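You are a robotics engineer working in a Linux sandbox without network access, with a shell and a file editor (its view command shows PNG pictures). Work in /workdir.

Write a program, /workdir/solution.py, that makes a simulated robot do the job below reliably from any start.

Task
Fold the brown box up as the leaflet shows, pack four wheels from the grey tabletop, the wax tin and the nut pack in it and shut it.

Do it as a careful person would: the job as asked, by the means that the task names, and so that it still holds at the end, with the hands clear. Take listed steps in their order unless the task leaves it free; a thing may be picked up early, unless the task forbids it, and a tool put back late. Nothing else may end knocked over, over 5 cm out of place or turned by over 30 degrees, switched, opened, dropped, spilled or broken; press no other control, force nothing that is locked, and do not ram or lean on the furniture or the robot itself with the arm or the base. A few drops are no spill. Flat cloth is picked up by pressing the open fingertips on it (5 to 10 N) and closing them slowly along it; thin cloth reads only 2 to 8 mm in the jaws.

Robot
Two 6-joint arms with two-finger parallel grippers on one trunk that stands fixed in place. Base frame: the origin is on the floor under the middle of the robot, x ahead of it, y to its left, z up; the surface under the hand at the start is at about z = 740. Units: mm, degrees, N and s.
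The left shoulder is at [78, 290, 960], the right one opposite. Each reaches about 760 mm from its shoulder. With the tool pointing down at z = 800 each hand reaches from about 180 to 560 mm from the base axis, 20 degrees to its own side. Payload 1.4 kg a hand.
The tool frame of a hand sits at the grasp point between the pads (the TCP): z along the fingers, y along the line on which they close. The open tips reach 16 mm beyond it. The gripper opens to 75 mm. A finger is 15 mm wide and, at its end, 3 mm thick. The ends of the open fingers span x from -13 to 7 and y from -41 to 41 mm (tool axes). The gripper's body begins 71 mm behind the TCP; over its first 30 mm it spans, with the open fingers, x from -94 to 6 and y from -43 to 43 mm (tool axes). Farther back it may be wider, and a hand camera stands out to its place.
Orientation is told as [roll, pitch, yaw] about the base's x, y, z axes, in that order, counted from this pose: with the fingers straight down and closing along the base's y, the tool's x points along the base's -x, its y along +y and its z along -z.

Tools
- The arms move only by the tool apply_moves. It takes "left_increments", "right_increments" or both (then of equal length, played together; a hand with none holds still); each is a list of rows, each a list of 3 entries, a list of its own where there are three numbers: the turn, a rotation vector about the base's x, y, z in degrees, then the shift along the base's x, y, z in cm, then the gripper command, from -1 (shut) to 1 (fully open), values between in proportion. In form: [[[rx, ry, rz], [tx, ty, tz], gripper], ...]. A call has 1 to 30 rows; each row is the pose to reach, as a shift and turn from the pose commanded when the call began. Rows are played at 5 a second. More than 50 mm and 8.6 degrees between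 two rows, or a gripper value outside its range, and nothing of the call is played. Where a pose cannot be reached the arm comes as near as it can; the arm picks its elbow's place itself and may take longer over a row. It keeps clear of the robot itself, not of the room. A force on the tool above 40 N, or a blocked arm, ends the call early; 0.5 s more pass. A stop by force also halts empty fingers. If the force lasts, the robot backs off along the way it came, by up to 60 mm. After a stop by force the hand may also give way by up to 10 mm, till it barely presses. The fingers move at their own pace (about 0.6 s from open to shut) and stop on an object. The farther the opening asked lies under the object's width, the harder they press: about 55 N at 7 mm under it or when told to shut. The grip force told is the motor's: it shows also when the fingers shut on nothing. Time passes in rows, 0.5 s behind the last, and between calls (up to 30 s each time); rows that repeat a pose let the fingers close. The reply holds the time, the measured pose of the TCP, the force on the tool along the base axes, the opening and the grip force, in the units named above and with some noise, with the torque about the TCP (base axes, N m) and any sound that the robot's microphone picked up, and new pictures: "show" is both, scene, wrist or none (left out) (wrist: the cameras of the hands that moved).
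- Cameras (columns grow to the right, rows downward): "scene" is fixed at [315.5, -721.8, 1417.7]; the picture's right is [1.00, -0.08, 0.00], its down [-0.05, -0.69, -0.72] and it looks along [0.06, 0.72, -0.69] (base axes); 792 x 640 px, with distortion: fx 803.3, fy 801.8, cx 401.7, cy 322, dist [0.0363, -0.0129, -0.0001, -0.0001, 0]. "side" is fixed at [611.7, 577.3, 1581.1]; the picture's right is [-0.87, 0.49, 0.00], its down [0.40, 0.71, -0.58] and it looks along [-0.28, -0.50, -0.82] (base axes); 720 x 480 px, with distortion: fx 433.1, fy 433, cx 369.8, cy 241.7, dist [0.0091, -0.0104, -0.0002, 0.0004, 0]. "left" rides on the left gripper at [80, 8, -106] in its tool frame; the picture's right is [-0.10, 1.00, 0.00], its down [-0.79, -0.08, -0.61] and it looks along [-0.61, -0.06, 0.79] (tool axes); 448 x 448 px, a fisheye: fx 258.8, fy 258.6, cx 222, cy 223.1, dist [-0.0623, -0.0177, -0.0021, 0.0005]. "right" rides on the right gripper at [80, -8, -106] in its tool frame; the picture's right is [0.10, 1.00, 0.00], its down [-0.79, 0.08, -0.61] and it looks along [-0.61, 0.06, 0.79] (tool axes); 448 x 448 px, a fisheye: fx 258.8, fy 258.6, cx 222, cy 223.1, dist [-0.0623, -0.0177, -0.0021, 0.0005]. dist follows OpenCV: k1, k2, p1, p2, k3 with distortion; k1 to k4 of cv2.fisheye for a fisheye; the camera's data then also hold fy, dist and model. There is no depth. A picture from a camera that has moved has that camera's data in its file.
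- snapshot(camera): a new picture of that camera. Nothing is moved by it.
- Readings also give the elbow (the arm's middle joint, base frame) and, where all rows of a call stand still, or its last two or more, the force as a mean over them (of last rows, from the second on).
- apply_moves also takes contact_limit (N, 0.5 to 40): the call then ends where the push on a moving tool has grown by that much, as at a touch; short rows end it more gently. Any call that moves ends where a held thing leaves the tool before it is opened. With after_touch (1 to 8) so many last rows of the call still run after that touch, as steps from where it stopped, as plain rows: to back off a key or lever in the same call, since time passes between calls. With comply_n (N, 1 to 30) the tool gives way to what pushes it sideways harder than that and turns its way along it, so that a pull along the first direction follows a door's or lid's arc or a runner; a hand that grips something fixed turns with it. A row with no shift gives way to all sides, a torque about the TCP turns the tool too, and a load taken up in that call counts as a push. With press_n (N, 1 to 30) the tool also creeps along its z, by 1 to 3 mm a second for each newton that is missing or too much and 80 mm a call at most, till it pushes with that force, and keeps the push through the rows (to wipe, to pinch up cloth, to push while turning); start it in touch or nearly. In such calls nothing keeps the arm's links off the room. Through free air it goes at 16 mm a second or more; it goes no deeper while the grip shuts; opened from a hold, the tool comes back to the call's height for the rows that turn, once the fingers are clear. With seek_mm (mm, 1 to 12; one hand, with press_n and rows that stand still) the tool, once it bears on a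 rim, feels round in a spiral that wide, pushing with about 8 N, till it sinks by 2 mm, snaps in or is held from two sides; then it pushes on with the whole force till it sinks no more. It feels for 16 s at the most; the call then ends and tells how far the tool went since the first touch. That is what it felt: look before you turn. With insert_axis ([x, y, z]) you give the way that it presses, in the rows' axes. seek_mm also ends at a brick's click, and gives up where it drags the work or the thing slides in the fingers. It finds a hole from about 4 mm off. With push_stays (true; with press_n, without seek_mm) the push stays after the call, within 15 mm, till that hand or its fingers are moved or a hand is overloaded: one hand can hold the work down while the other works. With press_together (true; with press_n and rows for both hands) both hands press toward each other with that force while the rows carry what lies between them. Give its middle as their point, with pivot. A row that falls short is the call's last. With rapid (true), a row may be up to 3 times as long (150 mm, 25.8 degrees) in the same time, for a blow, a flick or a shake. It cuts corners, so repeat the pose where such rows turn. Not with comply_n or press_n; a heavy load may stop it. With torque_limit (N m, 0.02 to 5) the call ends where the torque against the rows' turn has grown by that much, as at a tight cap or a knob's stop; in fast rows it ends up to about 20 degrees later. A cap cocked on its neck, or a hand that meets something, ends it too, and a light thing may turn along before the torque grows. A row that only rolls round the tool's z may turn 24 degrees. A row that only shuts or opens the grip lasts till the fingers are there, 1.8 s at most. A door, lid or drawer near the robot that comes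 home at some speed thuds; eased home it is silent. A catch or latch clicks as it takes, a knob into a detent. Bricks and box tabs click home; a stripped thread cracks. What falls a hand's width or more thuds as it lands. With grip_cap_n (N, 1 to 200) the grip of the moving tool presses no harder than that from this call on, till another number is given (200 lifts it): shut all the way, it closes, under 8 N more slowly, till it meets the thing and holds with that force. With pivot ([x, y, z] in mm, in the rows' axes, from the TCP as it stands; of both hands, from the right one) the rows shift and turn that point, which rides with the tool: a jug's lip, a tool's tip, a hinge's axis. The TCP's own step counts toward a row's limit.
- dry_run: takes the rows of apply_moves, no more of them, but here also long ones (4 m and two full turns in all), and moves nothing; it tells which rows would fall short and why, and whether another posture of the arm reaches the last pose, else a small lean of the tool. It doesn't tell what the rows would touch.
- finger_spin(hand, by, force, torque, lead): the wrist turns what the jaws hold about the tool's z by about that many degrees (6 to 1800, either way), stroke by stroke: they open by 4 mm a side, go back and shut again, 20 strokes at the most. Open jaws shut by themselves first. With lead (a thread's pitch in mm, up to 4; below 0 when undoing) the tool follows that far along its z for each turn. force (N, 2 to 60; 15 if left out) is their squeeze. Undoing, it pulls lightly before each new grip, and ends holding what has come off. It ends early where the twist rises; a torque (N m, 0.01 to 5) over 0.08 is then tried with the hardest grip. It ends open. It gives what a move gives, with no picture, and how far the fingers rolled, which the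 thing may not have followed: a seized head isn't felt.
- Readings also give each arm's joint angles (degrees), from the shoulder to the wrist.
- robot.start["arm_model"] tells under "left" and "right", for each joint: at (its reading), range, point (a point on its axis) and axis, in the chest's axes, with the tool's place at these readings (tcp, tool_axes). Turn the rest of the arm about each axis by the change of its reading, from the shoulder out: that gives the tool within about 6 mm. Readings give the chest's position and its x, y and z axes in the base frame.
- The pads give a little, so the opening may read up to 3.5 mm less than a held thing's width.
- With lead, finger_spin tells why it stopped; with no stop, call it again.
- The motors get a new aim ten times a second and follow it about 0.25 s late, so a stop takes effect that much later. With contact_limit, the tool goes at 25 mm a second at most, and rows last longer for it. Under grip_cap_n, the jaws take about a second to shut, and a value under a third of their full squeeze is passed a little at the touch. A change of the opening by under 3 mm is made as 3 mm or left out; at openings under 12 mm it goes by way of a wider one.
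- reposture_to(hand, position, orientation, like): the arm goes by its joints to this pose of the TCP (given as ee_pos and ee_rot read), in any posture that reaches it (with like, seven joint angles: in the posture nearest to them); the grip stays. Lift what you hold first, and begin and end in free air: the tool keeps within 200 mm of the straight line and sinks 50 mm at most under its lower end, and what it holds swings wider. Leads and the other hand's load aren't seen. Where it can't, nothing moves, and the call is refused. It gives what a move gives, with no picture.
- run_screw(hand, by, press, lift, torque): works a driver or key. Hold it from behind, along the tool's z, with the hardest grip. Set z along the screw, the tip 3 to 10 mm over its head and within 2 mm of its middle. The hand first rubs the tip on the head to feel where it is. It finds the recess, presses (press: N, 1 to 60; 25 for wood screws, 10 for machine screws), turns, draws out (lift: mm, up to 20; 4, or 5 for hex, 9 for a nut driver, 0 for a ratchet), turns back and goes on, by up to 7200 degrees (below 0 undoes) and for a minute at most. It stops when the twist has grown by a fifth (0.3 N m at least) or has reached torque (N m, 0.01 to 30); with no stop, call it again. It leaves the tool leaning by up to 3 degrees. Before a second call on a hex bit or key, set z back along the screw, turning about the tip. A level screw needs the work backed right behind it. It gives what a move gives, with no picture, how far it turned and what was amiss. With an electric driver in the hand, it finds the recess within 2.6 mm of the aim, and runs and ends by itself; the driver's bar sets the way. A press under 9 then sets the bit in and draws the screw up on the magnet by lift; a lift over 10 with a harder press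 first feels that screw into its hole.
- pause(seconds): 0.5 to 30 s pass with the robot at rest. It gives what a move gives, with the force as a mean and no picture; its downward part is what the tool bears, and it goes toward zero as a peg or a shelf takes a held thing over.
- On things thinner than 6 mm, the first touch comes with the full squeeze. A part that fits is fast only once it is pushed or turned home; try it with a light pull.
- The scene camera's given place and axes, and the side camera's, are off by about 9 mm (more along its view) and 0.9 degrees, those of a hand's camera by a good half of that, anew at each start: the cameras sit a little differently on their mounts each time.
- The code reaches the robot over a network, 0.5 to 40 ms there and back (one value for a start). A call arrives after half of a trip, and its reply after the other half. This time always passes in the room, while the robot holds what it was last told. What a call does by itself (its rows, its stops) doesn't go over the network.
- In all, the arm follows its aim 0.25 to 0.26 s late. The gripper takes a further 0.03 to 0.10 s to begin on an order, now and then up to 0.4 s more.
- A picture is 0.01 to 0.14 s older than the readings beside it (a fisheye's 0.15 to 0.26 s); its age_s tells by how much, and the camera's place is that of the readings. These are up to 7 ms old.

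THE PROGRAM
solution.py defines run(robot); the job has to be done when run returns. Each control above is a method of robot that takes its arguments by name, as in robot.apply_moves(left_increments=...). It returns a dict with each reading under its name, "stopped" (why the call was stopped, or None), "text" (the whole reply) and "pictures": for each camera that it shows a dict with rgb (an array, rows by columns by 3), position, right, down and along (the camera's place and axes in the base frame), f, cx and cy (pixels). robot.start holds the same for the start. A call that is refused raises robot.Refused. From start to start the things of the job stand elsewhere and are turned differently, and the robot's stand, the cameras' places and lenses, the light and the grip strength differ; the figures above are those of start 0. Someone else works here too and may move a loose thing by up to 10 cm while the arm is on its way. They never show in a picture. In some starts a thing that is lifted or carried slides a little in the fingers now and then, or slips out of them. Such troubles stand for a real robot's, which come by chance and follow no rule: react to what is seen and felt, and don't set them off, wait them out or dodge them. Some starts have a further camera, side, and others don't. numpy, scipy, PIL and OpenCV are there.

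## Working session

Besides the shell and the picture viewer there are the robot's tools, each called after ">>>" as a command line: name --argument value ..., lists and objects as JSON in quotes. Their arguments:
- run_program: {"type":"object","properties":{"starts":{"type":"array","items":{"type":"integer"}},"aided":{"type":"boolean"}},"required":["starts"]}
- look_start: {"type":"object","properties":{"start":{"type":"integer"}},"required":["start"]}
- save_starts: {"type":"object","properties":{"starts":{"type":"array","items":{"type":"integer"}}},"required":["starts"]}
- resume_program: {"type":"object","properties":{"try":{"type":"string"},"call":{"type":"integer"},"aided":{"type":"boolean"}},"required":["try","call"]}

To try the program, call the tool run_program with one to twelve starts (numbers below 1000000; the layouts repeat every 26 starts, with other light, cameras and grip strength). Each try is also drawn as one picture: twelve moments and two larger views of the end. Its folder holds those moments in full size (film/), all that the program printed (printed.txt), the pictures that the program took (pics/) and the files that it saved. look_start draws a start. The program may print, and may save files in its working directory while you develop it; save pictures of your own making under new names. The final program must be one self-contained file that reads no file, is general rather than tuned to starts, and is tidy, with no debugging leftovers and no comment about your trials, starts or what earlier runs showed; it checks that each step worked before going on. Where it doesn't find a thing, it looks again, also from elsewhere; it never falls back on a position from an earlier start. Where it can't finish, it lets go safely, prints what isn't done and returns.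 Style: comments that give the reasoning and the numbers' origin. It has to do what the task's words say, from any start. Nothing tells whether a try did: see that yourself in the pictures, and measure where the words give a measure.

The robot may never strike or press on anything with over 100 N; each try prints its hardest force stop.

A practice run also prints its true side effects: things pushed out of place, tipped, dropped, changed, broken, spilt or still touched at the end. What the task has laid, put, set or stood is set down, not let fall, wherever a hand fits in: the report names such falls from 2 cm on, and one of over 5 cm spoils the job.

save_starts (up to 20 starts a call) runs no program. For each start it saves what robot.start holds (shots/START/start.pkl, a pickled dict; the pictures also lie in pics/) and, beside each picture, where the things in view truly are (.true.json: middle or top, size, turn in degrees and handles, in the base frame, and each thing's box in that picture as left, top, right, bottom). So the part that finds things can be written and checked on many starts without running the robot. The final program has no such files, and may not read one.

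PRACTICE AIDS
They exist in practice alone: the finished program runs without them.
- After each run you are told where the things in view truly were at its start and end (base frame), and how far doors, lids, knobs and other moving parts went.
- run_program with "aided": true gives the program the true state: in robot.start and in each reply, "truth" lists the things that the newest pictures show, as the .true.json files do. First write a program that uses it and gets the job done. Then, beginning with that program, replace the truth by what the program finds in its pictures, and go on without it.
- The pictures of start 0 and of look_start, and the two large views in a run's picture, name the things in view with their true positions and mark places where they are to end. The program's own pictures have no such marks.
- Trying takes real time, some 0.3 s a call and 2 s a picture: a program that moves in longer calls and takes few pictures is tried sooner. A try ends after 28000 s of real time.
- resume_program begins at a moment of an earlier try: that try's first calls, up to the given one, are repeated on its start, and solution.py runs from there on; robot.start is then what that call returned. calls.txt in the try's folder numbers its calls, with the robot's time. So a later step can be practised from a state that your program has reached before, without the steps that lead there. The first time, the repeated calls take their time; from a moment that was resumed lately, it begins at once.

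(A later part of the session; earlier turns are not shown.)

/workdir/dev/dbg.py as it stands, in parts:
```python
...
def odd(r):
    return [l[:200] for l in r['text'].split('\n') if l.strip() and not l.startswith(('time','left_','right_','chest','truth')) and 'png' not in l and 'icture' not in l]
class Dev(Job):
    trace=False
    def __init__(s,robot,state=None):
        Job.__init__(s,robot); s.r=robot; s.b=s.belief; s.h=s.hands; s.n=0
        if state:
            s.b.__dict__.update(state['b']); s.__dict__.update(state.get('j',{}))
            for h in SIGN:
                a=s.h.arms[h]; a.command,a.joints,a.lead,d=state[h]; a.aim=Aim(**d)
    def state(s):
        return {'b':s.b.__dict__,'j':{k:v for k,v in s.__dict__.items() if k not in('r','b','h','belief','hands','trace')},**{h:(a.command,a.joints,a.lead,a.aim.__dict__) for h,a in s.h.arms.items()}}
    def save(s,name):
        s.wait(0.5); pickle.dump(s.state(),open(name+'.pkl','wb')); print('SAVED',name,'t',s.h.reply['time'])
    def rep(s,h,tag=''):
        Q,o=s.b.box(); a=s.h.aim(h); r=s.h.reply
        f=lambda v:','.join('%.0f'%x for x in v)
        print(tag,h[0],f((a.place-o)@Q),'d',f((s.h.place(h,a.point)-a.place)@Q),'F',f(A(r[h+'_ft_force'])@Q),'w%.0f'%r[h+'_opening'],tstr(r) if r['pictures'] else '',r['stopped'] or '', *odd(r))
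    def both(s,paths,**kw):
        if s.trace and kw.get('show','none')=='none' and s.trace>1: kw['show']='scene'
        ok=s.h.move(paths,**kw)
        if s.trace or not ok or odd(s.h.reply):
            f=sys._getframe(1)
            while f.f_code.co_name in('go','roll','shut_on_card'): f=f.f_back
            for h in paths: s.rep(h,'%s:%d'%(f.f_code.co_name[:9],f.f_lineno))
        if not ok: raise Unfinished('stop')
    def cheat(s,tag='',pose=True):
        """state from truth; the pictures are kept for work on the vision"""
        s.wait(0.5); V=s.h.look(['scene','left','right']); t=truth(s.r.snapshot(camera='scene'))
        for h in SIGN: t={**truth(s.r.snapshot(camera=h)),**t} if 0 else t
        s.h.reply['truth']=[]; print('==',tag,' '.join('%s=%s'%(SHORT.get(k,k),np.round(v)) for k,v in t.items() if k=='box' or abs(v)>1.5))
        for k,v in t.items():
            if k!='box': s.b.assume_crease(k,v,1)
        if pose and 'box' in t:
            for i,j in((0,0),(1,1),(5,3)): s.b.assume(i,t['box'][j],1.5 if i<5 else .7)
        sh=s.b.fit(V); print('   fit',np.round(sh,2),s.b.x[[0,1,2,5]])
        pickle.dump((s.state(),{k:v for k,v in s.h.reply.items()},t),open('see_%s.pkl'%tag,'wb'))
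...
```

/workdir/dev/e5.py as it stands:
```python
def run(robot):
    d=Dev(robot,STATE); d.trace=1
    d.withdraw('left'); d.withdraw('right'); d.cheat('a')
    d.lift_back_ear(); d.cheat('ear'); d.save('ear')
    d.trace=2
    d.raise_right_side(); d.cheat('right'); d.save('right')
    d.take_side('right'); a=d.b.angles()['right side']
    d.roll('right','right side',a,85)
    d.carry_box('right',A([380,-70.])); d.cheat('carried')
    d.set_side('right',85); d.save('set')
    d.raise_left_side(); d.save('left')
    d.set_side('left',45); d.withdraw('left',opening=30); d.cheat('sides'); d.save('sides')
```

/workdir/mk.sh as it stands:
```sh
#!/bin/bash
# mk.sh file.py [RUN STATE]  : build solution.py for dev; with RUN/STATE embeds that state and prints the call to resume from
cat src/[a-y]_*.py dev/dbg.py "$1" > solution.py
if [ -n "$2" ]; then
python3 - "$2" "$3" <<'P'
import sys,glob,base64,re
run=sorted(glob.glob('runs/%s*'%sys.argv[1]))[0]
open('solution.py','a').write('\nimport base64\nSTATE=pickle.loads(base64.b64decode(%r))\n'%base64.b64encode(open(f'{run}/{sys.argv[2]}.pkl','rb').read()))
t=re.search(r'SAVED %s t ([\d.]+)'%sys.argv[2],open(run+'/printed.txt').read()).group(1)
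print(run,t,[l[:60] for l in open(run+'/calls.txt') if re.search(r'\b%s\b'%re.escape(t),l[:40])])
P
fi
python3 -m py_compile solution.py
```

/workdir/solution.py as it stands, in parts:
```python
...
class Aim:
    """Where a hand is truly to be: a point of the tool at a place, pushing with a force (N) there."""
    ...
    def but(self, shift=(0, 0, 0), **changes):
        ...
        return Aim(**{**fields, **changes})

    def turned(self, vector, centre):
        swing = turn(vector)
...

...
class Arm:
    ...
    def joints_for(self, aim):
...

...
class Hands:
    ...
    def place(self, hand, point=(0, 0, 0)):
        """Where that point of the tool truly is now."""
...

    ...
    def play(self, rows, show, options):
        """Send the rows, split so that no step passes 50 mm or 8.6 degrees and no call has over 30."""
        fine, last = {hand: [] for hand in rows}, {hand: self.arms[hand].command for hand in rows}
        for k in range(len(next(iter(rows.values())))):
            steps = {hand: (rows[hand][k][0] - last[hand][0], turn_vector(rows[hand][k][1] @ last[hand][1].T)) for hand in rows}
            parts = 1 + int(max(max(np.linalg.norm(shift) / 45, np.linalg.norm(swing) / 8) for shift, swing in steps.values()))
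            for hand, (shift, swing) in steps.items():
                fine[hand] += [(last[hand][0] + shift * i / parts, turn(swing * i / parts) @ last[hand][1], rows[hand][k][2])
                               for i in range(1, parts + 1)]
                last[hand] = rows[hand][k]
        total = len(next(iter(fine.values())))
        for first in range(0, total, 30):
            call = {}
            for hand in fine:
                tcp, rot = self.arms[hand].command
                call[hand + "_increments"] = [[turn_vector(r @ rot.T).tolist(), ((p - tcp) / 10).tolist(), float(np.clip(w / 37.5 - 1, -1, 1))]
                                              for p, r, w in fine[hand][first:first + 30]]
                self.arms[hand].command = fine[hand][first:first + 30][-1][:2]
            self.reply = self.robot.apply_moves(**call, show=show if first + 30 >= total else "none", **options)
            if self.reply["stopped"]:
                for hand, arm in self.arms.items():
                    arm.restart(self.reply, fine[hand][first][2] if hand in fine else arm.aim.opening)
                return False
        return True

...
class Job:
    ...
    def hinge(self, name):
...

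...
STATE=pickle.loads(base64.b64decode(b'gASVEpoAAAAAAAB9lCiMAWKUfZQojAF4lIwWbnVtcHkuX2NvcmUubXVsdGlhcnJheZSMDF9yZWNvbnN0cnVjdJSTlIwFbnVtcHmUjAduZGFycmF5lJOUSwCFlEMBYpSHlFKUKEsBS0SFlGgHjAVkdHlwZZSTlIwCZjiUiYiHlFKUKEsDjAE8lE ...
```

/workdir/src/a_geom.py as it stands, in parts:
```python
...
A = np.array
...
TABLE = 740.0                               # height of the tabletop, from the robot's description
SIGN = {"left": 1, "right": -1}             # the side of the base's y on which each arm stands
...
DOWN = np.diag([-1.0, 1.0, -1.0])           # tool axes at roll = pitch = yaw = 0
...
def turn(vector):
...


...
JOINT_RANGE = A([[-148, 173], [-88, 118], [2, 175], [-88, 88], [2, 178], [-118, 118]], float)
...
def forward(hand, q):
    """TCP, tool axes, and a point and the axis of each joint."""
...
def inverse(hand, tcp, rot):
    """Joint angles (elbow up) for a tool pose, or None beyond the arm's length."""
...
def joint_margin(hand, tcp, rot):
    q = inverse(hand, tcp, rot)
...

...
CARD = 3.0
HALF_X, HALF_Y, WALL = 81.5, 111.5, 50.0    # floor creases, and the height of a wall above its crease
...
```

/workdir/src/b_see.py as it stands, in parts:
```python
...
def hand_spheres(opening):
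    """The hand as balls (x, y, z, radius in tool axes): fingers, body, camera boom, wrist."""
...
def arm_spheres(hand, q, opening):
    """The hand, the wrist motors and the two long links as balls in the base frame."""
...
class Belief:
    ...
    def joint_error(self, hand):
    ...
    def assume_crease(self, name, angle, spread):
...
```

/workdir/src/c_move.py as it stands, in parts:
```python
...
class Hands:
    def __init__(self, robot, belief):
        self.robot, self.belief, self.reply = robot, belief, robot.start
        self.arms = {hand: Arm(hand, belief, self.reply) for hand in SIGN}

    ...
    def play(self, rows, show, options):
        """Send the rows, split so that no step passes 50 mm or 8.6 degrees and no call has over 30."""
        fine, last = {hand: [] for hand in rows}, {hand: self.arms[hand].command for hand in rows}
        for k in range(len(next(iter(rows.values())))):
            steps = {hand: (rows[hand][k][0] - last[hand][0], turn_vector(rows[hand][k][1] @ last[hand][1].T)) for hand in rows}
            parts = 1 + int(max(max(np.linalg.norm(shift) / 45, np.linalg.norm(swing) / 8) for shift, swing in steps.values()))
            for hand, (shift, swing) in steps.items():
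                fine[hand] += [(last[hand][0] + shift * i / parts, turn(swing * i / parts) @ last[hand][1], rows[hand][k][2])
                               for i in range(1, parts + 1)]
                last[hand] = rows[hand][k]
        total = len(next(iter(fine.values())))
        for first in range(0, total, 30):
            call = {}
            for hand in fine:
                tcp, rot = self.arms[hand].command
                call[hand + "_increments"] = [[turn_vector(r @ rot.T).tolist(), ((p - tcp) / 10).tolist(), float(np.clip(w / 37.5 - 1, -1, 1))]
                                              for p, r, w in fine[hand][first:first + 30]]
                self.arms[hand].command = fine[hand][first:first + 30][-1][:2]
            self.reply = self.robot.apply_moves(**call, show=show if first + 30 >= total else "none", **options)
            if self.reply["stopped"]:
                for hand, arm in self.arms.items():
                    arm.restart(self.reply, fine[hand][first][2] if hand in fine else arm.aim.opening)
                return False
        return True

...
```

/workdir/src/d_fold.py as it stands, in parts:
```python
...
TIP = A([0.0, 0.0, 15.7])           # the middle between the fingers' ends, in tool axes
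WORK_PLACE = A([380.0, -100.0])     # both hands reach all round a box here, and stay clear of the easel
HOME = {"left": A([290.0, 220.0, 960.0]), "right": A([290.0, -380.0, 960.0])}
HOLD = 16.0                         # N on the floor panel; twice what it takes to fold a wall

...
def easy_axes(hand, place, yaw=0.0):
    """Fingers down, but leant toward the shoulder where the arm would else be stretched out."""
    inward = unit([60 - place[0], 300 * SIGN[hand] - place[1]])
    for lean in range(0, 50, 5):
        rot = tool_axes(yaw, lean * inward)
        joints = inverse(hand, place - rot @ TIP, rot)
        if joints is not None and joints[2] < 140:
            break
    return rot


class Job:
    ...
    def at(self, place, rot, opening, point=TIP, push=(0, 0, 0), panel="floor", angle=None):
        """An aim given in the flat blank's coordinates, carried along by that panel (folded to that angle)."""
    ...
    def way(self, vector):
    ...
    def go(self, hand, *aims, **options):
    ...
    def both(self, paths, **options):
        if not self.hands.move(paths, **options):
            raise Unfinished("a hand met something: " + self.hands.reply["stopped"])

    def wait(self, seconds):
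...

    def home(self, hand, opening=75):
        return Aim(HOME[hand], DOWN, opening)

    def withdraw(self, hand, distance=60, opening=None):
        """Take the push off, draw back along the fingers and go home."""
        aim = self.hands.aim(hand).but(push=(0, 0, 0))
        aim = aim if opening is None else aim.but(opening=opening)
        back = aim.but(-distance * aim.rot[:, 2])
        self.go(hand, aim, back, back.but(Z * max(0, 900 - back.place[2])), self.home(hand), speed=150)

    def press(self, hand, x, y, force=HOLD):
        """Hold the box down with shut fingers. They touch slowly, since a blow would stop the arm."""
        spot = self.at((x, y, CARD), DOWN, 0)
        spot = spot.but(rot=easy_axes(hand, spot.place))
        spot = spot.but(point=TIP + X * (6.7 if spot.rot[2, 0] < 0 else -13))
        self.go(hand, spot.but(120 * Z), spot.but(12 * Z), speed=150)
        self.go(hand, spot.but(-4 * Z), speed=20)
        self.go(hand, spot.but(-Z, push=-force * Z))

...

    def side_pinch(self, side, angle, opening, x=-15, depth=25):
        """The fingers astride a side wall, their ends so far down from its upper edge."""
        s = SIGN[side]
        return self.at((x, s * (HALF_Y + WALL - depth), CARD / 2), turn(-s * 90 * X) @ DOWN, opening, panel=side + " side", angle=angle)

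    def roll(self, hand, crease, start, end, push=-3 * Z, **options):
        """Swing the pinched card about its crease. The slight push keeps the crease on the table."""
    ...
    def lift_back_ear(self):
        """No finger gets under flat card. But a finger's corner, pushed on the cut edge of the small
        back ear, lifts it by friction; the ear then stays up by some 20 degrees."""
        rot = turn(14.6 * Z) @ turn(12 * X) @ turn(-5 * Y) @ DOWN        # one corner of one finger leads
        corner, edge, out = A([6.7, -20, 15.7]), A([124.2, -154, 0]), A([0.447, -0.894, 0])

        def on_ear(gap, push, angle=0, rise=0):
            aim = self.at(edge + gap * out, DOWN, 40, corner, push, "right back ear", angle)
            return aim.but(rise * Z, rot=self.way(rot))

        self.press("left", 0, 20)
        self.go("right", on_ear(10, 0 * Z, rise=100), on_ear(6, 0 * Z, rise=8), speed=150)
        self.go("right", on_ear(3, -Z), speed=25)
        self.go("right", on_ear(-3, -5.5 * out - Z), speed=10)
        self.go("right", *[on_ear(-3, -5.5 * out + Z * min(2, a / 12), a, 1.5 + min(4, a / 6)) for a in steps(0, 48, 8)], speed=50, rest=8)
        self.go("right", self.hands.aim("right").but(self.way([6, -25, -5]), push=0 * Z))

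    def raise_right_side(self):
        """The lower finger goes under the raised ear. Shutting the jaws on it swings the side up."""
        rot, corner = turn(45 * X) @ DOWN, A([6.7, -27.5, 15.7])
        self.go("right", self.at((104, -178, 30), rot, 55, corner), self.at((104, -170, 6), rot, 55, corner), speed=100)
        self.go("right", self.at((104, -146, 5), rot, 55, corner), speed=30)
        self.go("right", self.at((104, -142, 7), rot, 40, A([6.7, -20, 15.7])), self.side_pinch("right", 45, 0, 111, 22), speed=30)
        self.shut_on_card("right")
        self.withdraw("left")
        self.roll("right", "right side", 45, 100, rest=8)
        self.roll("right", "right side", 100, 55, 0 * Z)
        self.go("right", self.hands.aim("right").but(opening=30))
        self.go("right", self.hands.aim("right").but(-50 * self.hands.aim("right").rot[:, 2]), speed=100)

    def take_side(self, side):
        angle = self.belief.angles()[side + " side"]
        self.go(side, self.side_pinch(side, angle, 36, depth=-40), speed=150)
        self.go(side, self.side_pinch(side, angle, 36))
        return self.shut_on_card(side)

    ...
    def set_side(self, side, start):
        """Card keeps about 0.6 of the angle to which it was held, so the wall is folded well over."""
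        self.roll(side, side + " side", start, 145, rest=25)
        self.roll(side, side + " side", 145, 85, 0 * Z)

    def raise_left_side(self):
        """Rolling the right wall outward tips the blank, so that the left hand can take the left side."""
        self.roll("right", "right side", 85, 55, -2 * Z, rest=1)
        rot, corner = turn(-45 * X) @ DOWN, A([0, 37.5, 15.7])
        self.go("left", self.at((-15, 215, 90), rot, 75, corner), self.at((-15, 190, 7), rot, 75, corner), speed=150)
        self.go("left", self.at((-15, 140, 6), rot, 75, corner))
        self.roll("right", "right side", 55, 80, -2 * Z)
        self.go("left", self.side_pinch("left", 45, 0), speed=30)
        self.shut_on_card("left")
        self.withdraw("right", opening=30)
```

>>> resume_program --try "020_start24" --call 15 --aided true

```text
start 24: the program ran to its end; ended at 50 s after 5 calls; force stops 0; side effects: none; picture: runs/028_start24/film.png
truly, at the start (base frame, mm): brown box middle [340.0, -43.0, 742.0], turned -83.0 degrees; wheel middle [318.0, 181.0, 754.0], turned -80.0 degrees; brown box inside top [341.0, -42.0, 743.0], turned -83.0 degrees; wheel middle [361.0, 320.0, 754.0], turned -74.0 degrees; wheel middle [463.0, 341.0, 754.0], turned -44.0 degrees; wheel middle [414.0, 187.0, 754.0], turned -52.0 degrees; wax tin middle [570.0, -275.0, 753.0], turned -9.0 degrees; nut pack middle [399.0, -339.0, 751.0], turned -177.0 degrees; brown box front wall middle [234.0, -56.0, 741.0], turned to 0.0 degrees (shut 90.0, open 0.0); brown box wall top middle [206.0, -59.0, 741.0], turned to 0.0 degrees (shut 90.0, open 0.0); brown box inner wall middle [179.0, -62.0, 741.0], turned to 0.0 degrees (shut 90.0, open 0.0); brown box right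 front ear middle [250.0, -191.0, 742.0], turned to 0.0 degrees (shut 90.0, open 0.0); brown box right side middle [356.0, -178.0, 742.0], turned to -0.0 degrees (shut 90.0, open 0.0); brown box left front ear middle [216.0, 79.0, 742.0], turned to 0.0 degrees (shut 90.0, open 0.0); brown box left side middle [323.0, 93.0, 742.0], turned to -0.0 degrees (shut 90.0, open 0.0); brown box back wall middle [445.0, -29.0, 742.0], turned to -0.0 degrees (shut 90.0, open 0.0)
truly, at the end (base frame, mm): brown box middle [365.0, -64.0, 742.0], turned -83.0 degrees; wheel middle [318.0, 181.0, 754.0], turned -80.0 degrees; brown box inside top [366.0, -64.0, 743.0], turned -83.0 degrees; wheel middle [361.0, 320.0, 754.0], turned -74.0 degrees; wheel middle [463.0, 341.0, 754.0], turned -44.0 degrees; wheel middle [414.0, 187.0, 754.0], turned -52.0 degrees; wax tin middle [570.0, -275.0, 753.0], turned -9.0 degrees; nut pack middle [399.0, -339.0, 751.0], turned -177.0 degrees; brown box back wall middle [470.0, -51.0, 741.0], turned to -0.0 degrees (shut 90.0, open 0.0); brown box left side middle [348.0, 71.0, 742.0], turned to 0.1 degrees (shut 90.0, open 0.0); brown box lid middle [570.0, -39.0, 741.0], turned to 0.0 degrees (shut 90.0, open 0.0); brown box right back ear middle [486.0, -186.0, 742.0], turned to 0.1 degrees (shut 90.0, open 0.0); brown box left front ear middle [241.0, 58.0, 742.0], turned to -0.0 degrees (shut 90.0, open 0.0); brown box right side middle [382.0, -199.0, 742.0], turned to 0.1 degrees (shut 90.0, open 0.0); brown box front wall middle [259.0, -77.0, 742.0], turned to 0.0 degrees (shut 90.0, open 0.0); brown box left back ear middle [453.0, 84.0, 742.0], turned to 0.1 degrees (shut 90.0, open 0.0)
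truly, parts that move: brown box front wall turns from 90 (shut) to 0 (open) degrees: 0 at the start, 0 to 0.1 on the way, 0 at the end; brown box wall top turns from 90 (shut) to 0 (open) degrees: 0 at the start, 0 to 0 on the way, -0 at the end; brown box inner wall turns from 90 (shut) to 0 (open) degrees: 0 at the start, 0 to 0 on the way, 0 at the end; brown box right front ear turns from 90 (shut) to 0 (open) degrees: 0 at the start, 0 to 0 on the way, 0 at the end; brown box right side turns from 90 (shut) to 0 (open) degrees: -0 at the start, -0 to 0.1 on the way, 0.1 at the end; brown box left front ear turns from 90 (shut) to 0 (open) degrees: 0 at the start, 0 to 0 on the way, -0 at the end; brown box left side turns from 90 (shut) to 0 (open) degrees: -0 at the start, -0 to 0.1 on the way, 0.1 at the end; brown box back wall turns from 90 (shut) to 0 (open) degrees: -0 at the start, -0 to 0.2 on the way, -0 at the end
withdraw:757 l -40,290,220 d -2,-2,-1 F 1,1,2 w75   left joints allow a turn about the tool's z of: [150.0, -100.0]
press:764 l -0,20,15 d -9,69,129 F -3,4,0 w15   left hand out of reach, approached as far as the arm can: row 8 (row 8: the arm would meet the other arm; short by 16.0 mm and 0.0 degrees) left joints allow a turn about the tool's z of: [0.0, -70.0]
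press:765 l 0,20,-1 d -8,67,132 F -0,-0,1 w0   left joints allow a turn about the tool's z of: [0.0, -70.0]
press:766 l 0,20,2 d -16,88,96 F 1,-1,3 w0   left joints allow a turn about the tool's z of: [20.0, -70.0]
time: 48.5
left_ee_pos: [321.0, 38.2, 855.2]
left_ee_rot: [2.6, 3.0, 5.1]
left_ft_force: [0.7, -1.0, 2.7]
left_wrist_torque: [0.03, 0.04, 0.03]
left_opening: 0.0
left_grip_force: 43.7
left_joint angles: [40.1, 36.4, 0.0, 85.8, 61.7, 89.7, 45.1]
left_elbow: [195.0, 186.0, 1172.1]
right_ee_pos: [451.8, -64.7, 858.6]
right_ee_rot: [0.7, -1.2, 4.2]
right_ft_force: [0.0, 0.3, -1.4]
right_wrist_torque: [0.02, -0.03, 0.0]
right_opening: 74.9
right_grip_force: 0.1
right_joint angles: [28.6, 55.9, 0.0, 49.7, 72.9, 89.9, 24.4]
right_elbow: [269.0, -186.2, 1108.1]
left joints allow a turn about the tool's z of: [20.0, -70.0]
chest position: [-0.2, -0.1, 959.9]
chest axes: [[1.0, 0.0, 0.0], [0.0, 1.0, 0.0], [0.0, 0.0, 1.0]]
withdraw:757 l -40,290,220 d 19,-199,-76 F -1,3,-2 w0   left hand out of reach, approached as far as the arm can: row 4 (row 4: the arm would meet the other arm; short by 6.0 mm and 1.0 degrees) left joints allow a turn about the tool's z of: [0.0, -70.0]
time: 49.9
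left_ee_pos: [331.1, 22.0, 885.5]
left_ee_rot: [-0.5, 2.4, 5.0]
left_ft_force: [-1.7, 2.9, -1.7]
left_wrist_torque: [-0.01, -0.05, -0.02]
left_opening: 0.0
left_grip_force: 43.9
left_joint angles: [40.2, 36.2, 0.0, 78.9, 66.3, 88.0, 45.2]
left_elbow: [193.8, 185.9, 1172.9]
left hand out of reach, approached as far as the arm can: row 4 (row 4: the arm would meet the other arm; short by 6.0 mm and 1.0 degrees)
right_ee_pos: [451.9, -64.7, 858.7]
right_ee_rot: [0.7, -1.2, 4.2]
right_ft_force: [0.4, -0.2, -1.9]
right_wrist_torque: [0.04, -0.02, -0.01]
right_opening: 74.9
right_grip_force: 0.1
right_joint angles: [28.7, 55.9, 0.0, 49.7, 73.0, 89.9, 24.4]
right_elbow: [269.0, -186.2, 1108.1]
left joints allow a turn about the tool's z of: [0.0, -70.0]
chest position: [-0.2, -0.1, 959.9]
chest axes: [[1.0, 0.0, 0.0], [0.0, 1.0, 0.0], [0.0, 0.0, 1.0]]
```

```bash
cd /workdir
python3 - <<'E'
s=open('src/c_move.py').read()
s=s.replace('''            if self.reply["stopped"]:
''','''            short = [line for line in self.reply["text"].splitlines() if "out of reach" in line]
            self.trouble = self.reply["stopped"] or "; ".join(short)
            if self.trouble:
''')
s=s.replace("self.robot, self.belief, self.reply = robot, belief, robot.start","self.robot, self.belief, self.reply, self.trouble = robot, belief, robot.start, None")
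open('src/c_move.py','w').write(s)
s=open('src/d_fold.py').read()
s=s.replace('self.hands.reply["stopped"])','self.hands.trouble)')
open('src/d_fold.py','w').write(s)
s=open('dev/dbg.py').read()
s=s.replace("'left_','right_',","'left_','right_','left joints','right joints',")
open('dev/dbg.py','w').write(s)
E
./mk.sh dev/e5.py 020 s1
```

```text
runs/020_start24 41.3 ['15 41.3 s apply_moves\n']
```

>>> resume_program --try "020_start24" --call 15 --aided true

```text
start 24: the program crashed; ended at 44 s after 1 calls; force stops 0; side effects: none; picture: runs/029_start24/film.png
truly, at the start (base frame, mm): brown box middle [340.0, -43.0, 742.0], turned -83.0 degrees; wheel middle [318.0, 181.0, 754.0], turned -80.0 degrees; brown box inside top [341.0, -42.0, 743.0], turned -83.0 degrees; wheel middle [361.0, 320.0, 754.0], turned -74.0 degrees; wheel middle [463.0, 341.0, 754.0], turned -44.0 degrees; wheel middle [414.0, 187.0, 754.0], turned -52.0 degrees; wax tin middle [570.0, -275.0, 753.0], turned -9.0 degrees; nut pack middle [399.0, -339.0, 751.0], turned -177.0 degrees; brown box front wall middle [234.0, -56.0, 741.0], turned to 0.0 degrees (shut 90.0, open 0.0); brown box wall top middle [206.0, -59.0, 741.0], turned to 0.0 degrees (shut 90.0, open 0.0); brown box inner wall middle [179.0, -62.0, 741.0], turned to 0.0 degrees (shut 90.0, open 0.0); brown box right front ear middle [250.0, -191.0, 742.0], turned to 0.0 degrees (shut 90.0, open 0.0); brown box right side middle [356.0, -178.0, 742.0], turned to -0.0 degrees (shut 90.0, open 0.0); brown box left front ear middle [216.0, 79.0, 742.0], turned to 0.0 degrees (shut 90.0, open 0.0); brown box left side middle [323.0, 93.0, 742.0], turned to -0.0 degrees (shut 90.0, open 0.0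); brown box back wall middle [445.0, -29.0, 742.0], turned to -0.0 degrees (shut 90.0, open 0.0)
truly, at the end (base frame, mm): brown box middle [365.0, -64.0, 742.0], turned -83.0 degrees; wheel middle [318.0, 181.0, 754.0], turned -80.0 degrees; brown box inside top [366.0, -64.0, 743.0], turned -83.0 degrees; wheel middle [361.0, 320.0, 754.0], turned -74.0 degrees; wheel middle [463.0, 341.0, 754.0], turned -44.0 degrees; wheel middle [414.0, 187.0, 754.0], turned -52.0 degrees; wax tin middle [570.0, -275.0, 753.0], turned -9.0 degrees; nut pack middle [399.0, -339.0, 751.0], turned -177.0 degrees; brown box back wall middle [470.0, -51.0, 741.0], turned to -0.0 degrees (shut 90.0, open 0.0); brown box lid middle [570.0, -39.0, 741.0], turned to 0.0 degrees (shut 90.0, open 0.0); brown box right back ear middle [486.0, -186.0, 742.0], turned to 0.1 degrees (shut 90.0, open 0.0); brown box right side middle [382.0, -199.0, 742.0], turned to 0.1 degrees (shut 90.0, open 0.0); brown box left back ear middle [453.0, 84.0, 742.0], turned to 0.1 degrees (shut 90.0, open 0.0); brown box right lid wing middle [589.0, -163.0, 742.0], turned to 0.0 degrees (shut 90.0, open 0.0); brown box left side middle [348.0, 71.0, 742.0], turned to 0.1 degrees (shut 90.0, open 0.0); brown box left lid wing middle [558.0, 87.0, 742.0], turned to 0.0 degrees (shut 90.0, open 0.0)
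truly, parts that move: brown box front wall turns from 90 (shut) to 0 (open) degrees: 0 at the start, 0 to 0.1 on the way, 0 at the end; brown box wall top turns from 90 (shut) to 0 (open) degrees: 0 at the start, 0 to 0 on the way, -0 at the end; brown box inner wall turns from 90 (shut) to 0 (open) degrees: 0 at the start, 0 to 0 on the way, 0 at the end; brown box right front ear turns from 90 (shut) to 0 (open) degrees: 0 at the start, 0 to 0 on the way, 0 at the end; brown box right side turns from 90 (shut) to 0 (open) degrees: -0 at the start, -0 to 0.1 on the way, 0.1 at the end; brown box left front ear turns from 90 (shut) to 0 (open) degrees: 0 at the start, 0 to 0 on the way, 0 at the end; brown box left side turns from 90 (shut) to 0 (open) degrees: -0 at the start, -0 to 0.1 on the way, 0.1 at the end; brown box back wall turns from 90 (shut) to 0 (open) degrees: -0 at the start, -0 to 0.2 on the way, -0 at the end
withdraw:759 l -40,290,220 d -2,-2,-1 F 1,1,2 w75  
Traceback (most recent call last):
  File "solution.py", line 917, in run
    d.withdraw('left'); d.withdraw('right'); d.cheat('a')
                        ~~~~~~~~~~^^^^^^^^^
  File "solution.py", line 759, in withdraw
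    self.go(hand, aim, back, back.but(Z * max(0, 900 - back.place[2])), self.home(hand), speed=150)
    ~~~~~~~^^^^^^^^^^^^^^^^^^^^^^^^^^^^^^^^^^^^^^^^^^^^^^^^^^^^^^^^^^^^^^^^^^^^^^^^^^^^^^^^^^^^^^^^
  File "solution.py", line 742, in go
    self.both({hand: list(aims)}, **options)
    ~~~~~~~~~^^^^^^^^^^^^^^^^^^^^^^^^^^^^^^^
  File "solution.py", line 885, in both
    ok=s.h.move(paths,**kw)
  File "solution.py", line 644, in move
    rows[hand].append((*self.arms[hand].command_for(aim), aim.opening))
                        ~~~~~~~~~~~~~~~~~~~~~~~~~~~^^^^^
  File "solution.py", line 612, in command_for
    joints = self.joints_for(aim)
  File "solution.py", line 608, in joints_for
    raise Unfinished(f"the {self.hand} hand does not reach {aim.tcp.round()}")
<run_path>.Unfinished: the right hand does not reach [450. -70. 919.]
```

```bash
cd /workdir && python3 - <<'E'
s=open('src/d_fold.py').read()
s=s.replace('''    def home(self, hand, opening=75):
        return Aim(HOME[hand], DOWN, opening)

    def withdraw(self, hand, distance=60, opening=None):
        """Take the push off, draw back along the fingers and go home."""
        aim = self.hands.aim(hand).but(push=(0, 0, 0))
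        aim = aim if opening is None else aim.but(opening=opening)
        back = aim.but(-distance * aim.rot[:, 2])
        self.go(hand, aim, back, back.but(Z * max(0, 900 - back.place[2])), self.home(hand), speed=150)
''','''    def travel(self, hand, goal, *then, height=110, **options):
        """Through free air by the joints, which never leaves the arm's reach, arching up to that height."""
        start = self.hands.aim(hand)
        first, last = self.hands.arms[hand].joints_for(start), self.hands.arms[hand].joints_for(goal)
        route = []
        for share in np.linspace(0, 1, 3 + int(np.abs(last - first).max() / 5))[1:-1]:
            tcp, rot = forward(hand, first + share * (last - first) + self.belief.joint_error(hand))[:2]
            lift = min(TABLE + height, *(end.tcp[2] + 2 * np.linalg.norm((tcp - end.tcp)[:2]) for end in (start, goal))) - tcp[2]
            while lift > 0 and joint_margin(hand, tcp + lift * Z, rot) < 0:
                lift -= 5
            route.append(Aim(tcp + max(lift, 0) * Z, rot, start.opening + share * (goal.opening - start.opening)))
        self.go(hand, *route, goal, *then, speed=200, **options)

    def draw_back(self, hand, distance=50, opening=None):
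        """Take the push off, open to that width and draw back along the fingers."""
        aim = self.hands.aim(hand).but(push=0 * Z)
        aim = aim if opening is None else aim.but(opening=opening)
        self.go(hand, aim, *[aim] * (opening is not None), aim.but(-distance * aim.rot[:, 2]), speed=120)

    def withdraw(self, hand, distance=50, opening=None):
        self.draw_back(hand, distance, opening)
        self.travel(hand, Aim(HOME[hand], DOWN, 75))
''')
s=s.replace("self.go(hand, spot.but(120 * Z), spot.but(12 * Z), speed=150)","self.travel(hand, spot.but(70 * Z), spot.but(12 * Z))")
s=s.replace('''self.go("right", on_ear(10, 0 * Z, rise=100), on_ear(6, 0 * Z, rise=8), speed=150)''','''self.travel("right", on_ear(10, 0 * Z, rise=40), on_ear(6, 0 * Z, rise=8))''')
s=s.replace('''        self.go("right", self.hands.aim("right").but(opening=30))
        self.go("right", self.hands.aim("right").but(-50 * self.hands.aim("right").rot[:, 2]), speed=100)
''','''        self.draw_back("right", opening=30)
        self.belief.assume_crease("right side", 52, 6)
''')
s=s.replace("self.go(side, self.side_pinch(side, angle, 36, depth=-40), speed=150)","self.travel(side, self.side_pinch(side, angle, 36, depth=-25), height=0)")
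s=s.replace('''self.go("left", self.at((-15, 215, 90), rot, 75, corner), self.at((-15, 190, 7), rot, 75, corner), speed=150)''','''self.travel("left", self.at((-15, 215, 60), rot, 75, corner), self.at((-15, 190, 7), rot, 75, corner))''')
s=s.replace('''        self.roll(side, side + " side", 145, 85, 0 * Z)
''','''        self.roll(side, side + " side", 145, 85, 0 * Z)
        self.belief.assume_crease(side + " side", 85, 5)
''')
open('src/d_fold.py','w').write(s)
s=open('dev/dbg.py').read()
s=s.replace('''        s.wait(0.5); V=s.h.look''','''        if FAKE: return
        s.wait(0.5); V=s.h.look''').replace("class Dev(Job):","FAKE=False\nclass Dev(Job):").replace("        s.wait(0.5); pickle.dump(s.state()","        if FAKE: return\n        s.wait(0.5); pickle.dump(s.state()")
s=s.replace("('go','roll','shut_on_card')","('go','roll','shut_on_card','travel','draw_back')")
s=s.replace("        if s.trace or not ok or","        if FAKE: s.r.report(s,paths); return\n        if s.trace or not ok or")
open('dev/dbg.py','w').write(s)
E
cat > dev/fake.py <<'E'
# kinematic stand-in: python3 dev/fake.py [-v]  (runs solution.py with its STATE; reports tight clearances)
import sys,types,os
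sol=types.ModuleType('s'); exec(compile(open('solution.py').read(),'solution.py','exec'),sol.__dict__)
globals().update({k:v for k,v in sol.__dict__.items() if not k.startswith('__')}); sol.FAKE=True
from scipy.spatial.transform import Rotation as Ro
from scipy.spatial.distance import cdist
class Fake:
    def __init__(s):
        s.c={h:sol.STATE[h][0] for h in SIGN}; s.w={h:sol.STATE[h][3]['opening'] for h in SIGN}; s.t=0; s.m={}; s.start=s.reply()
    def reply(s):
        r={'time':s.t,'stopped':None,'text':'','pictures':{}}
        for h,(p,R) in s.c.items():
            q=inverse(h,p,R)
            r.update({h+'_ee_pos':p,h+'_ee_rot':Ro.from_matrix(R@DOWN.T).as_euler('xyz',degrees=True),h+'_opening':max(s.w[h],2),h+'_ft_force':[0,0,0],h+'_joint angles':np.insert(q if q is not None else np.zeros(6),2,0)})
        return r
    def pause(s,seconds): s.t+=seconds; return s.reply()
    def apply_moves(s,show=None,**kw):
        c0=dict(s.c); inc={h:kw[h+'_increments'] for h in SIGN if h+'_increments' in kw}
        for k in range(len(next(iter(inc.values())))):
            for h,rows in inc.items():
                r,t,g=rows[k]; s.c[h]=(c0[h][0]+10*A(t),turn(r)@c0[h][1]); s.w[h]=(g+1)*37.5
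            s.t+=.2; B={}
            for h in SIGN:
                q=inverse(h,*s.c[h])
                if q is None: s.m['reach']=-99; continue
                B[h]=arm_spheres(h,q,s.w[h])
                if h in inc:
                    b=B[h]; n=len(hand_spheres(0))+5
                    s.low('joint',min((q-JOINT_RANGE[:,0]).min(),(JOINT_RANGE[:,1]-q).min())); s.low('elbow',166-q[2])
                    s.low('body',(np.hypot(np.maximum(b[:n,0]-163,0),np.maximum(b[:n,2]-850,0))-b[:n,3]).min())
                    s.low('table',(b[b[:,3]>12,2]-b[b[:,3]>12,3]).min()-740)
                    s.low('easel',(np.hypot(np.maximum(520+.3*(b[:,2]-740)-b[:,0],0),np.maximum(80-b[:,1],0))-b[:,3]).min())
            if len(B)==2: s.low('hands',(cdist(B['left'][:,:3],B['right'][:,:3])-B['left'][:,3:]-B['right'][:,3]).min())
        s.t+=.5; return s.reply()
    def low(s,k,v): s.m[k]=min(s.m.get(k,1e9),v)
    def report(s,d,paths):
        f=sys._getframe(2)
        while f.f_code.co_name in('go','roll','shut_on_card','travel','draw_back'): f=f.f_back
        lim=dict(joint=5,elbow=14,body=10,table=8,easel=10,hands=30,reach=0)
        bad={k:round(v) for k,v in s.m.items() if v<lim[k] or '-v' in sys.argv}
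        if bad: print('%s:%d'%(f.f_code.co_name,f.f_lineno),list(paths),bad)
        s.m={}
r=Fake(); sol.run(r); print('fake done, t=%.0f'%r.t)
E
./mk.sh dev/e5.py 020 s1; python3 dev/fake.py; python3 - <<'E'
exec(open('src/a_geom.py').read()+open('src/b_see.py').read())
from scipy.spatial.distance import cdist
for ql in ([40.1,36.4,85.8,61.7,89.7,45.1],[40.2,36.2,78.9,66.3,88,45.2]):
    L=arm_spheres('left',A(ql),0);R=arm_spheres('right',A([28.6,55.9,49.7,72.9,89.9,24.4]),75)
    D=cdist(L[:,:3],R[:,:3])-L[:,3:]-R[:,3]; i,j=np.unravel_index(D.argmin(),D.shape); print(D.min(),L[i],R[j])
E
```

```text
runs/020_start24 41.3 ['15 41.3 s apply_moves\n']
withdraw:771 ['right'] {'joint': 1}
withdraw:772 ['right'] {'joint': 3}
lift_back_ear:820 ['right'] {'hands': 23}
set_side:852 ['right'] {'joint': 1}
12.304533635799146 [ 420.11001346   -3.2407888  1014.79931076   38.        ] [ 492.54273842  -64.17004328 1025.93845047   45.        ]
1.9913571557623442 [ 427.69929482  -10.72999559 1047.99895084   38.        ] [ 491.69237057  -64.63367889 1062.9257715    45.        ]Traceback (most recent call last):
  File "/workdir/dev/fake.py", line 43, in <module>
    r=Fake(); sol.run(r); print('fake done, t=%.0f'%r.t)
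              ~~~~~~~^^^
  File "solution.py", line 944, in run
    d.set_side('left',45); d.withdraw('left',opening=30); d.cheat('sides'); d.save('sides')
    ~~~~~~~~~~^^^^^^^^^^^
  File "solution.py", line 852, in set_side
    self.roll(side, side + " side", start, 145, rest=25)
    ~~~~~~~~~^^^^^^^^^^^^^^^^^^^^^^^^^^^^^^^^^^^^^^^^^^^
  File "solution.py", line 797, in roll
    self.go(hand, *[aim.turned(axis * (angle - start), pivot) for angle in steps(start, end)], **options)
    ~~~~~~~^^^^^^^^^^^^^^^^^^^^^^^^^^^^^^^^^^^^^^^^^^^^^^^^^^^^^^^^^^^^^^^^^^^^^^^^^^^^^^^^^^^^^^^^^^^^^^
  File "solution.py", line 742, in go
    self.both({hand: list(aims)}, **options)
    ~~~~~~~~~^^^^^^^^^^^^^^^^^^^^^^^^^^^^^^^
  File "solution.py", line 901, in both
    ok=s.h.move(paths,**kw)
  File "solution.py", line 644, in move
    rows[hand].append((*self.arms[hand].command_for(aim), aim.opening))
                        ~~~~~~~~~~~~~~~~~~~~~~~~~~~^^^^^
  File "solution.py", line 612, in command_for
    joints = self.joints_for(aim)
  File "solution.py", line 608, in joints_for
    raise Unfinished(f"the {self.hand} hand does not reach {aim.tcp.round()}")
s.Unfinished: the left hand does not reach [361.  25. 776.]
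```

```bash
cd /workdir && cat > /tmp/t.py <<'E'
exec(open('src/a_geom.py').read()+open('src/b_see.py').read())
np.set_printoptions(precision=0,suppress=True)
for h in ('left',):
  s=SIGN[h]
  for xc,yc in ((380,-100),(380,-60),(380,-20),(340,-100),(340,-60),(340,-20),(380,60)):
    out=[]
    for beta in (0,15,30,45):
      best=0
      for th in range(45,171,5):
        R=turn(s*(th-90)*X)@turn(-beta*Y)@DOWN
        p=A([xc-15,yc+s*111.5,741.5])+turn(s*th*X)@A([0,s*25,0]); tcp=p-R@A([0,0,15.7])
        q=inverse(h,tcp,R)
        if joint_margin(h,tcp,R)<3 or q[2]>150: break
        best=th; qq=q
      out.append((beta,best,qq.round()))
    print(h,xc,yc,*out)
E
python3 /tmp/t.py
```

```text
left 380 -100 (0, 110, array([ 46.,  71.,  41.,  82., 104.,  48.])) (15, 120, array([ 53.,  70.,  45.,  79., 120.,  53.])) (30, 130, array([ 59.,  72.,  48.,  78., 136.,  56.])) (45, 0, array([ 59.,  72.,  48.,  78., 136.,  56.]))
left 380 -60 (0, 115, array([ 44.,  67.,  51.,  80., 108.,  47.])) (15, 125, array([ 51.,  66.,  56.,  76., 123.,  52.])) (30, 140, array([ 58.,  76.,  48.,  84., 141.,  58.])) (45, 0, array([ 58.,  76.,  48.,  84., 141.,  58.]))
left 380 -20 (0, 120, array([ 42.,  64.,  60.,  77., 112.,  46.])) (15, 135, array([ 50.,  70.,  56.,  82., 130.,  54.])) (30, 0, array([ 50.,  70.,  56.,  82., 130.,  54.])) (45, 0, array([ 50.,  70.,  56.,  82., 130.,  54.]))
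left 340 -100 (0, 115, array([ 51.,  69.,  48.,  83., 106.,  53.])) (15, 125, array([ 58.,  71.,  47.,  85., 121.,  59.])) (30, 0, array([ 58.,  71.,  47.,  85., 121.,  59.])) (45, 0, array([ 58.,  71.,  47.,  85., 121.,  59.]))
left 340 -60 (0, 120, array([ 49.,  65.,  58.,  81., 109.,  53.])) (15, 130, array([ 56.,  67.,  58.,  81., 124.,  59.])) (30, 0, array([ 56.,  67.,  58.,  81., 124.,  59.])) (45, 0, array([ 56.,  67.,  58.,  81., 124.,  59.]))
left 340 -20 (0, 125, array([ 47.,  63.,  66.,  79., 113.,  52.])) (15, 135, array([ 54.,  64.,  67.,  79., 128.,  58.])) (30, 0, array([ 54.,  64.,  67.,  79., 128.,  58.])) (45, 0, array([ 54.,  64.,  67.,  79., 128.,  58.]))
left 380 60 (0, 135, array([ 38.,  66.,  66.,  80., 124.,  48.])) (15, 150, array([ 46.,  72.,  65.,  84., 140.,  57.])) (30, 0, array([ 46.,  72.,  65.,  84., 140.,  57.])) (45, 0, array([ 46.,  72.,  65.,  84., 140.,  57.]))
```

```bash
cd /workdir && python3 - <<'E'
s=open('src/d_fold.py').read()
s=s.replace("if joints is not None and joints[2] < 140:","if joints is not None and joints[2] > 45:")
s=s.replace("WORK_PLACE = A([380.0, -100.0])","WORK_PLACE = A([385.0, -55.0])")
s=s.replace('''    def side_pinch(self, side, angle, opening, x=-15, depth=25):
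        """The fingers astride a side wall, their ends so far down from its upper edge."""
        s = SIGN[side]
        return self.at((x, s * (HALF_Y + WALL - depth), CARD / 2), turn(-s * 90 * X) @ DOWN, opening, panel=side + " side", angle=angle)
''','''    def side_pinch(self, side, angle, opening, x=0, depth=25, tilt=None):
        """The fingers astride a side wall, their ends so far down from its upper edge."""
        s = SIGN[side]
        rot = turn(-s * 90 * X) @ turn(-(WRIST_TILT[side] if tilt is None else tilt) * Y) @ DOWN
        return self.at((x, s * (HALF_Y + WALL - depth), CARD / 2), rot, opening, panel=side + " side", angle=angle)
''')
s=s.replace("HOLD = 16.0","WRIST_TILT = {\"left\": 28, \"right\": 14}      # toward the robot: lets the wrist lean far over the box\nHOLD = 16.0")
s=s.replace('self.side_pinch("right", 45, 0, 111, 22)','self.side_pinch("right", 45, 0, 111, 22, 0)')
s=s.replace("rot, corner = turn(-45 * X) @ DOWN, A([0, 37.5, 15.7])","rot, corner = self.way(np.eye(3)).T @ self.side_pinch(\"left\", 45, 0).rot, A([6.7, 37.5, 15.7])")
s=s.replace("(-15, 215, 60)","(-10, 215, 60)").replace("(-15, 190, 7)","(-10, 190, 7)").replace("(-15, 140, 6)","(-10, 140, 6)")
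s=s.replace('start, 145, rest=25)','start, 140, rest=40)').replace('" side", 145, 85','" side", 140, 85')
s=s.replace('45, 100, rest=8)','45, 90, rest=8)').replace('"right side", 100, 55','"right side", 90, 50').replace('assume_crease("right side", 52, 6)','assume_crease("right side", 45, 6)')
open('src/d_fold.py','w').write(s)
E
sed -i "s/166-q\[2\]/q[2]-20/; s/hands=30/hands=18/" dev/fake.py; sed -i 's/A(\[380,-70.\])/WORK_PLACE/' dev/e5.py; ./mk.sh dev/e5.py 020 s1; python3 dev/fake.py
```

```text
runs/020_start24 41.3 ['15 41.3 s apply_moves\n']
withdraw:772 ['right'] {'joint': 1}
withdraw:773 ['right'] {'joint': 3}
set_side:854 ['left'] {'joint': 3}
fake done, t=108
```

>>> resume_program --try "020_start24" --call 15 --aided true

```text
start 24: the program ran to its end; ended at 165 s after 75 calls; force stops 0; side effects: none; picture: runs/030_start24/film.png
truly, at the start (base frame, mm): brown box middle [340.0, -43.0, 742.0], turned -83.0 degrees; wheel middle [318.0, 181.0, 754.0], turned -80.0 degrees; brown box inside top [341.0, -42.0, 743.0], turned -83.0 degrees; wheel middle [361.0, 320.0, 754.0], turned -74.0 degrees; wheel middle [463.0, 341.0, 754.0], turned -44.0 degrees; wheel middle [414.0, 187.0, 754.0], turned -52.0 degrees; wax tin middle [570.0, -275.0, 753.0], turned -9.0 degrees; nut pack middle [399.0, -339.0, 751.0], turned -177.0 degrees; brown box front wall middle [234.0, -56.0, 741.0], turned to 0.0 degrees (shut 90.0, open 0.0); brown box wall top middle [206.0, -59.0, 741.0], turned to 0.0 degrees (shut 90.0, open 0.0); brown box inner wall middle [179.0, -62.0, 741.0], turned to 0.0 degrees (shut 90.0, open 0.0); brown box right front ear middle [250.0, -191.0, 742.0], turned to 0.0 degrees (shut 90.0, open 0.0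); brown box right side middle [356.0, -178.0, 742.0], turned to -0.0 degrees (shut 90.0, open 0.0); brown box left front ear middle [216.0, 79.0, 742.0], turned to 0.0 degrees (shut 90.0, open 0.0); brown box left side middle [323.0, 93.0, 742.0], turned to -0.0 degrees (shut 90.0, open 0.0); brown box back wall middle [445.0, -29.0, 742.0], turned to -0.0 degrees (shut 90.0, open 0.0)
truly, at the end (base frame, mm): brown box middle [390.0, -63.0, 741.0], turned -90.0 degrees; wheel middle [319.0, 179.0, 754.0], turned -82.0 degrees; brown box inside top [391.0, -63.0, 743.0], turned -90.0 degrees; wheel middle [361.0, 320.0, 754.0], turned -74.0 degrees; wheel middle [463.0, 341.0, 754.0], turned -44.0 degrees; wheel middle [414.0, 187.0, 754.0], turned -52.0 degrees; wax tin middle [570.0, -275.0, 753.0], turned -9.0 degrees; nut pack middle [399.0, -339.0, 751.0], turned -177.0 degrees; brown box left front ear middle [283.0, 74.0, 742.0], turned to 0.6 degrees (shut 90.0, open 0.0); brown box right front ear middle [281.0, -178.0, 766.0], turned to -1.0 degrees (shut 90.0, open 0.0); brown box left side middle [390.0, 73.0, 742.0], turned to 0.0 degrees (shut 90.0, open 0.0); brown box right side middle [389.0, -178.0, 766.0], turned to 82.0 degrees (shut 90.0, open 0.0); brown box left back ear middle [496.0, 73.0, 742.0], turned to 0.5 degrees (shut 90.0, open 0.0); brown box right back ear middle [495.0, -178.0, 766.0], turned to 1.3 degrees (shut 90.0, open 0.0); brown box front wall middle [283.0, -62.0, 742.0], turned to 0.2 degrees (shut 90.0, open 0.0); brown box wall top middle [255.0, -62.0, 742.0], turned to -0.0 degrees (shut 90.0, open 0.0)
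truly, parts that move: brown box front wall turns from 90 (shut) to 0 (open) degrees: 0 at the start, 0 to 0.2 on the way, 0.2 at the end; brown box wall top turns from 90 (shut) to 0 (open) degrees: 0 at the start, 0 to 0 on the way, -0 at the end; brown box inner wall turns from 90 (shut) to 0 (open) degrees: 0 at the start, 0 to 0 on the way, -0 at the end; brown box right front ear turns from 90 (shut) to 0 (open) degrees: 0 at the start, -6.8 to 0 on the way, -1 at the end; brown box right side turns from 90 (shut) to 0 (open) degrees: -0 at the start, -0 to 139.1 on the way, 82 at the end; brown box left front ear turns from 90 (shut) to 0 (open) degrees: 0 at the start, 0 to 0.7 on the way, 0.6 at the end; brown box left side turns from 90 (shut) to 0 (open) degrees: -0 at the start, -0.1 to 0.2 on the way, 0 at the end; brown box back wall turns from 90 (shut) to 0 (open) degrees: -0 at the start, -0.1 to 0.5 on the way, 0 at the end
 -5,0,1 w3 box=364,-63,741,7,0 sR=40 
raise_rig:831 r 114,-134,23 d -0,-1,0 F -8,2,2 w3 box=364,-63,741,7,0 sR=41 
withdraw:772 l -0,20,52 d 1,-0,-0 F 3,-1,-1 w0 box=364,-63,742,7,0 sR=41 
withdraw:773 l -40,291,221 d -1,0,1 F 3,-2,1 w75 box=364,-63,742,7,0 sR=41 
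raise_rig:833 r 114,-112,33 d 1,2,1 F -3,-1,4 w3 box=364,-63,742,7,0 sR=86 
raise_rig:834 r 114,-132,25 d 1,0,3 F -5,2,1 w3 box=365,-63,742,7,0 sR=50 
raise_rig:835 r 114,-164,63 d -0,0,-1 F 3,-1,-1 w30 box=365,-63,741,7,0 beR=8 sR=45 
== right box=[365. -63. 741.   7.   0.] beR=8.0 sR=45.0
   fit [1.  0.9 0.9] [363.3 -62.9  -0.9   6.7]
SAVED right t 92.8
take_side:840 r -0,-165,54 d -1,0,-1 F 4,-2,-3 w36 box=365,-63,741,7,0 sR=45 beR=8 
take_side:841 r 0,-129,19 d -1,1,-1 F -0,-1,2 w36 box=365,-63,741,7,0 sR=45 beR=8 
take_side:842 r 0,-129,19 d -1,1,-0 F -2,0,2 w2 box=365,-63,742,7,0 sR=45 beR=8 
take_side:842 r -1,-128,19 d 1,1,0 F -0,-1,0 w2 box=365,-62,742,7,0 sR=45 beR=8 
run:942 r -1,-113,25 d 1,2,1 F -3,-2,3 w2 box=366,-63,742,7,0 sR=85 beR=8 
carry_box:849 r 8,-107,25 d 1,3,1 F -3,-1,3 w2 box=385,-54,742,1,0 sR=85 beR=8 
== carried box=[385. -54. 742.   1.   0.] sR=85.0 beR=8.0
   fit [0.8 1.  0.9] [384.2 -54.   -0.9   0.6]
set_side:854 r -1,-93,17 d -1,3,1 F -2,-2,5 w2 box=389,-53,741,1,0 sR=139 feR=-7 beR=-8 
set_side:855 r -1,-114,25 d 1,1,1 F 2,1,-1 w2 box=387,-54,742,1,0 sR=85 
SAVED set t 121.6
raise_lef:860 r -1,-125,21 d 1,-2,0 F 1,0,4 w2 box=386,-55,741,1,0 sR=56 
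raise_lef:862 l -10,190,7 d 1,-0,2 F -1,1,3 w75 box=386,-55,741,1,0 sR=55 
raise_lef:863 l -10,140,6 d 3,11,-1 F -4,7,6 w75 box=389,-59,742,0,0 sR=55 
raise_lef:864 r -1,-116,25 d 1,-5,1 F -3,-3,3 w2 box=389,-62,742,0,0 sR=82 
raise_lef:865 l -0,129,19 d -2,0,-1 F -2,2,2 w0 box=389,-63,742,0,0 sR=82 
raise_lef:866 l -0,129,19 d -1,0,-1 F -2,-0,2 w0 box=389,-63,742,0,0 sR=82 
raise_lef:866 l -1,129,18 d -4,1,-2 F 0,-0,2 w0 box=389,-63,742,0,0 sR=82 
withdraw:772 r -14,-124,73 d -0,0,0 F 1,1,-3 w30 box=389,-63,742,0,0 sR=82 
withdraw:773 r -98,-325,221 d -1,-1,1 F 1,1,-2 w75 box=389,-63,742,0,0 
SAVED left t 141.2
set_side:854 l -1,93,18 d -2,-3,-9 F -1,4,2 w0 box=390,-63,741,0,0 sR=82 
set_side:855 l -1,114,26 d -1,1,-0 F 2,-2,-1 w0 box=390,-63,741,0,0 
withdraw:772 l -25,118,70 d -0,-0,1 F 2,-3,-2 w30 box=390,-63,741,0,0 sR=82 
withdraw:773 l -91,275,221 d -0,-1,1 F -2,-1,-4 w75 box=390,-63,741,0,0 sR=82 
== sides box=[390. -63. 741.   0.   0.] sR=82.0
   fit [0.8 1.  0.9] [388.5 -62.9  -1.   -0.9]
SAVED sides t 165.0
```

```bash
cd /workdir
cat > dev/e6.py <<'E'
def run(robot):
    d=Dev(robot,STATE); d.trace=2
    axis,pivot=d.hinge('right side'); a=d.h.aim('right').but(push=0*Z)
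    for dl in (0,15,25,35,45,55):
        d.go('right',a.turned(-axis*dl,pivot).but(Z*(5+dl/4)),rest=2)
    d.go('right',a.turned(-axis*25,pivot).but(Z*10),a,rest=2)
    d.withdraw('right',opening=30)
E
./mk.sh dev/e6.py 030 set; python3 dev/fake.py
```

```text
runs/030_start24 121.6 ['69 121.6 s pause\n']
fake done, t=15
```

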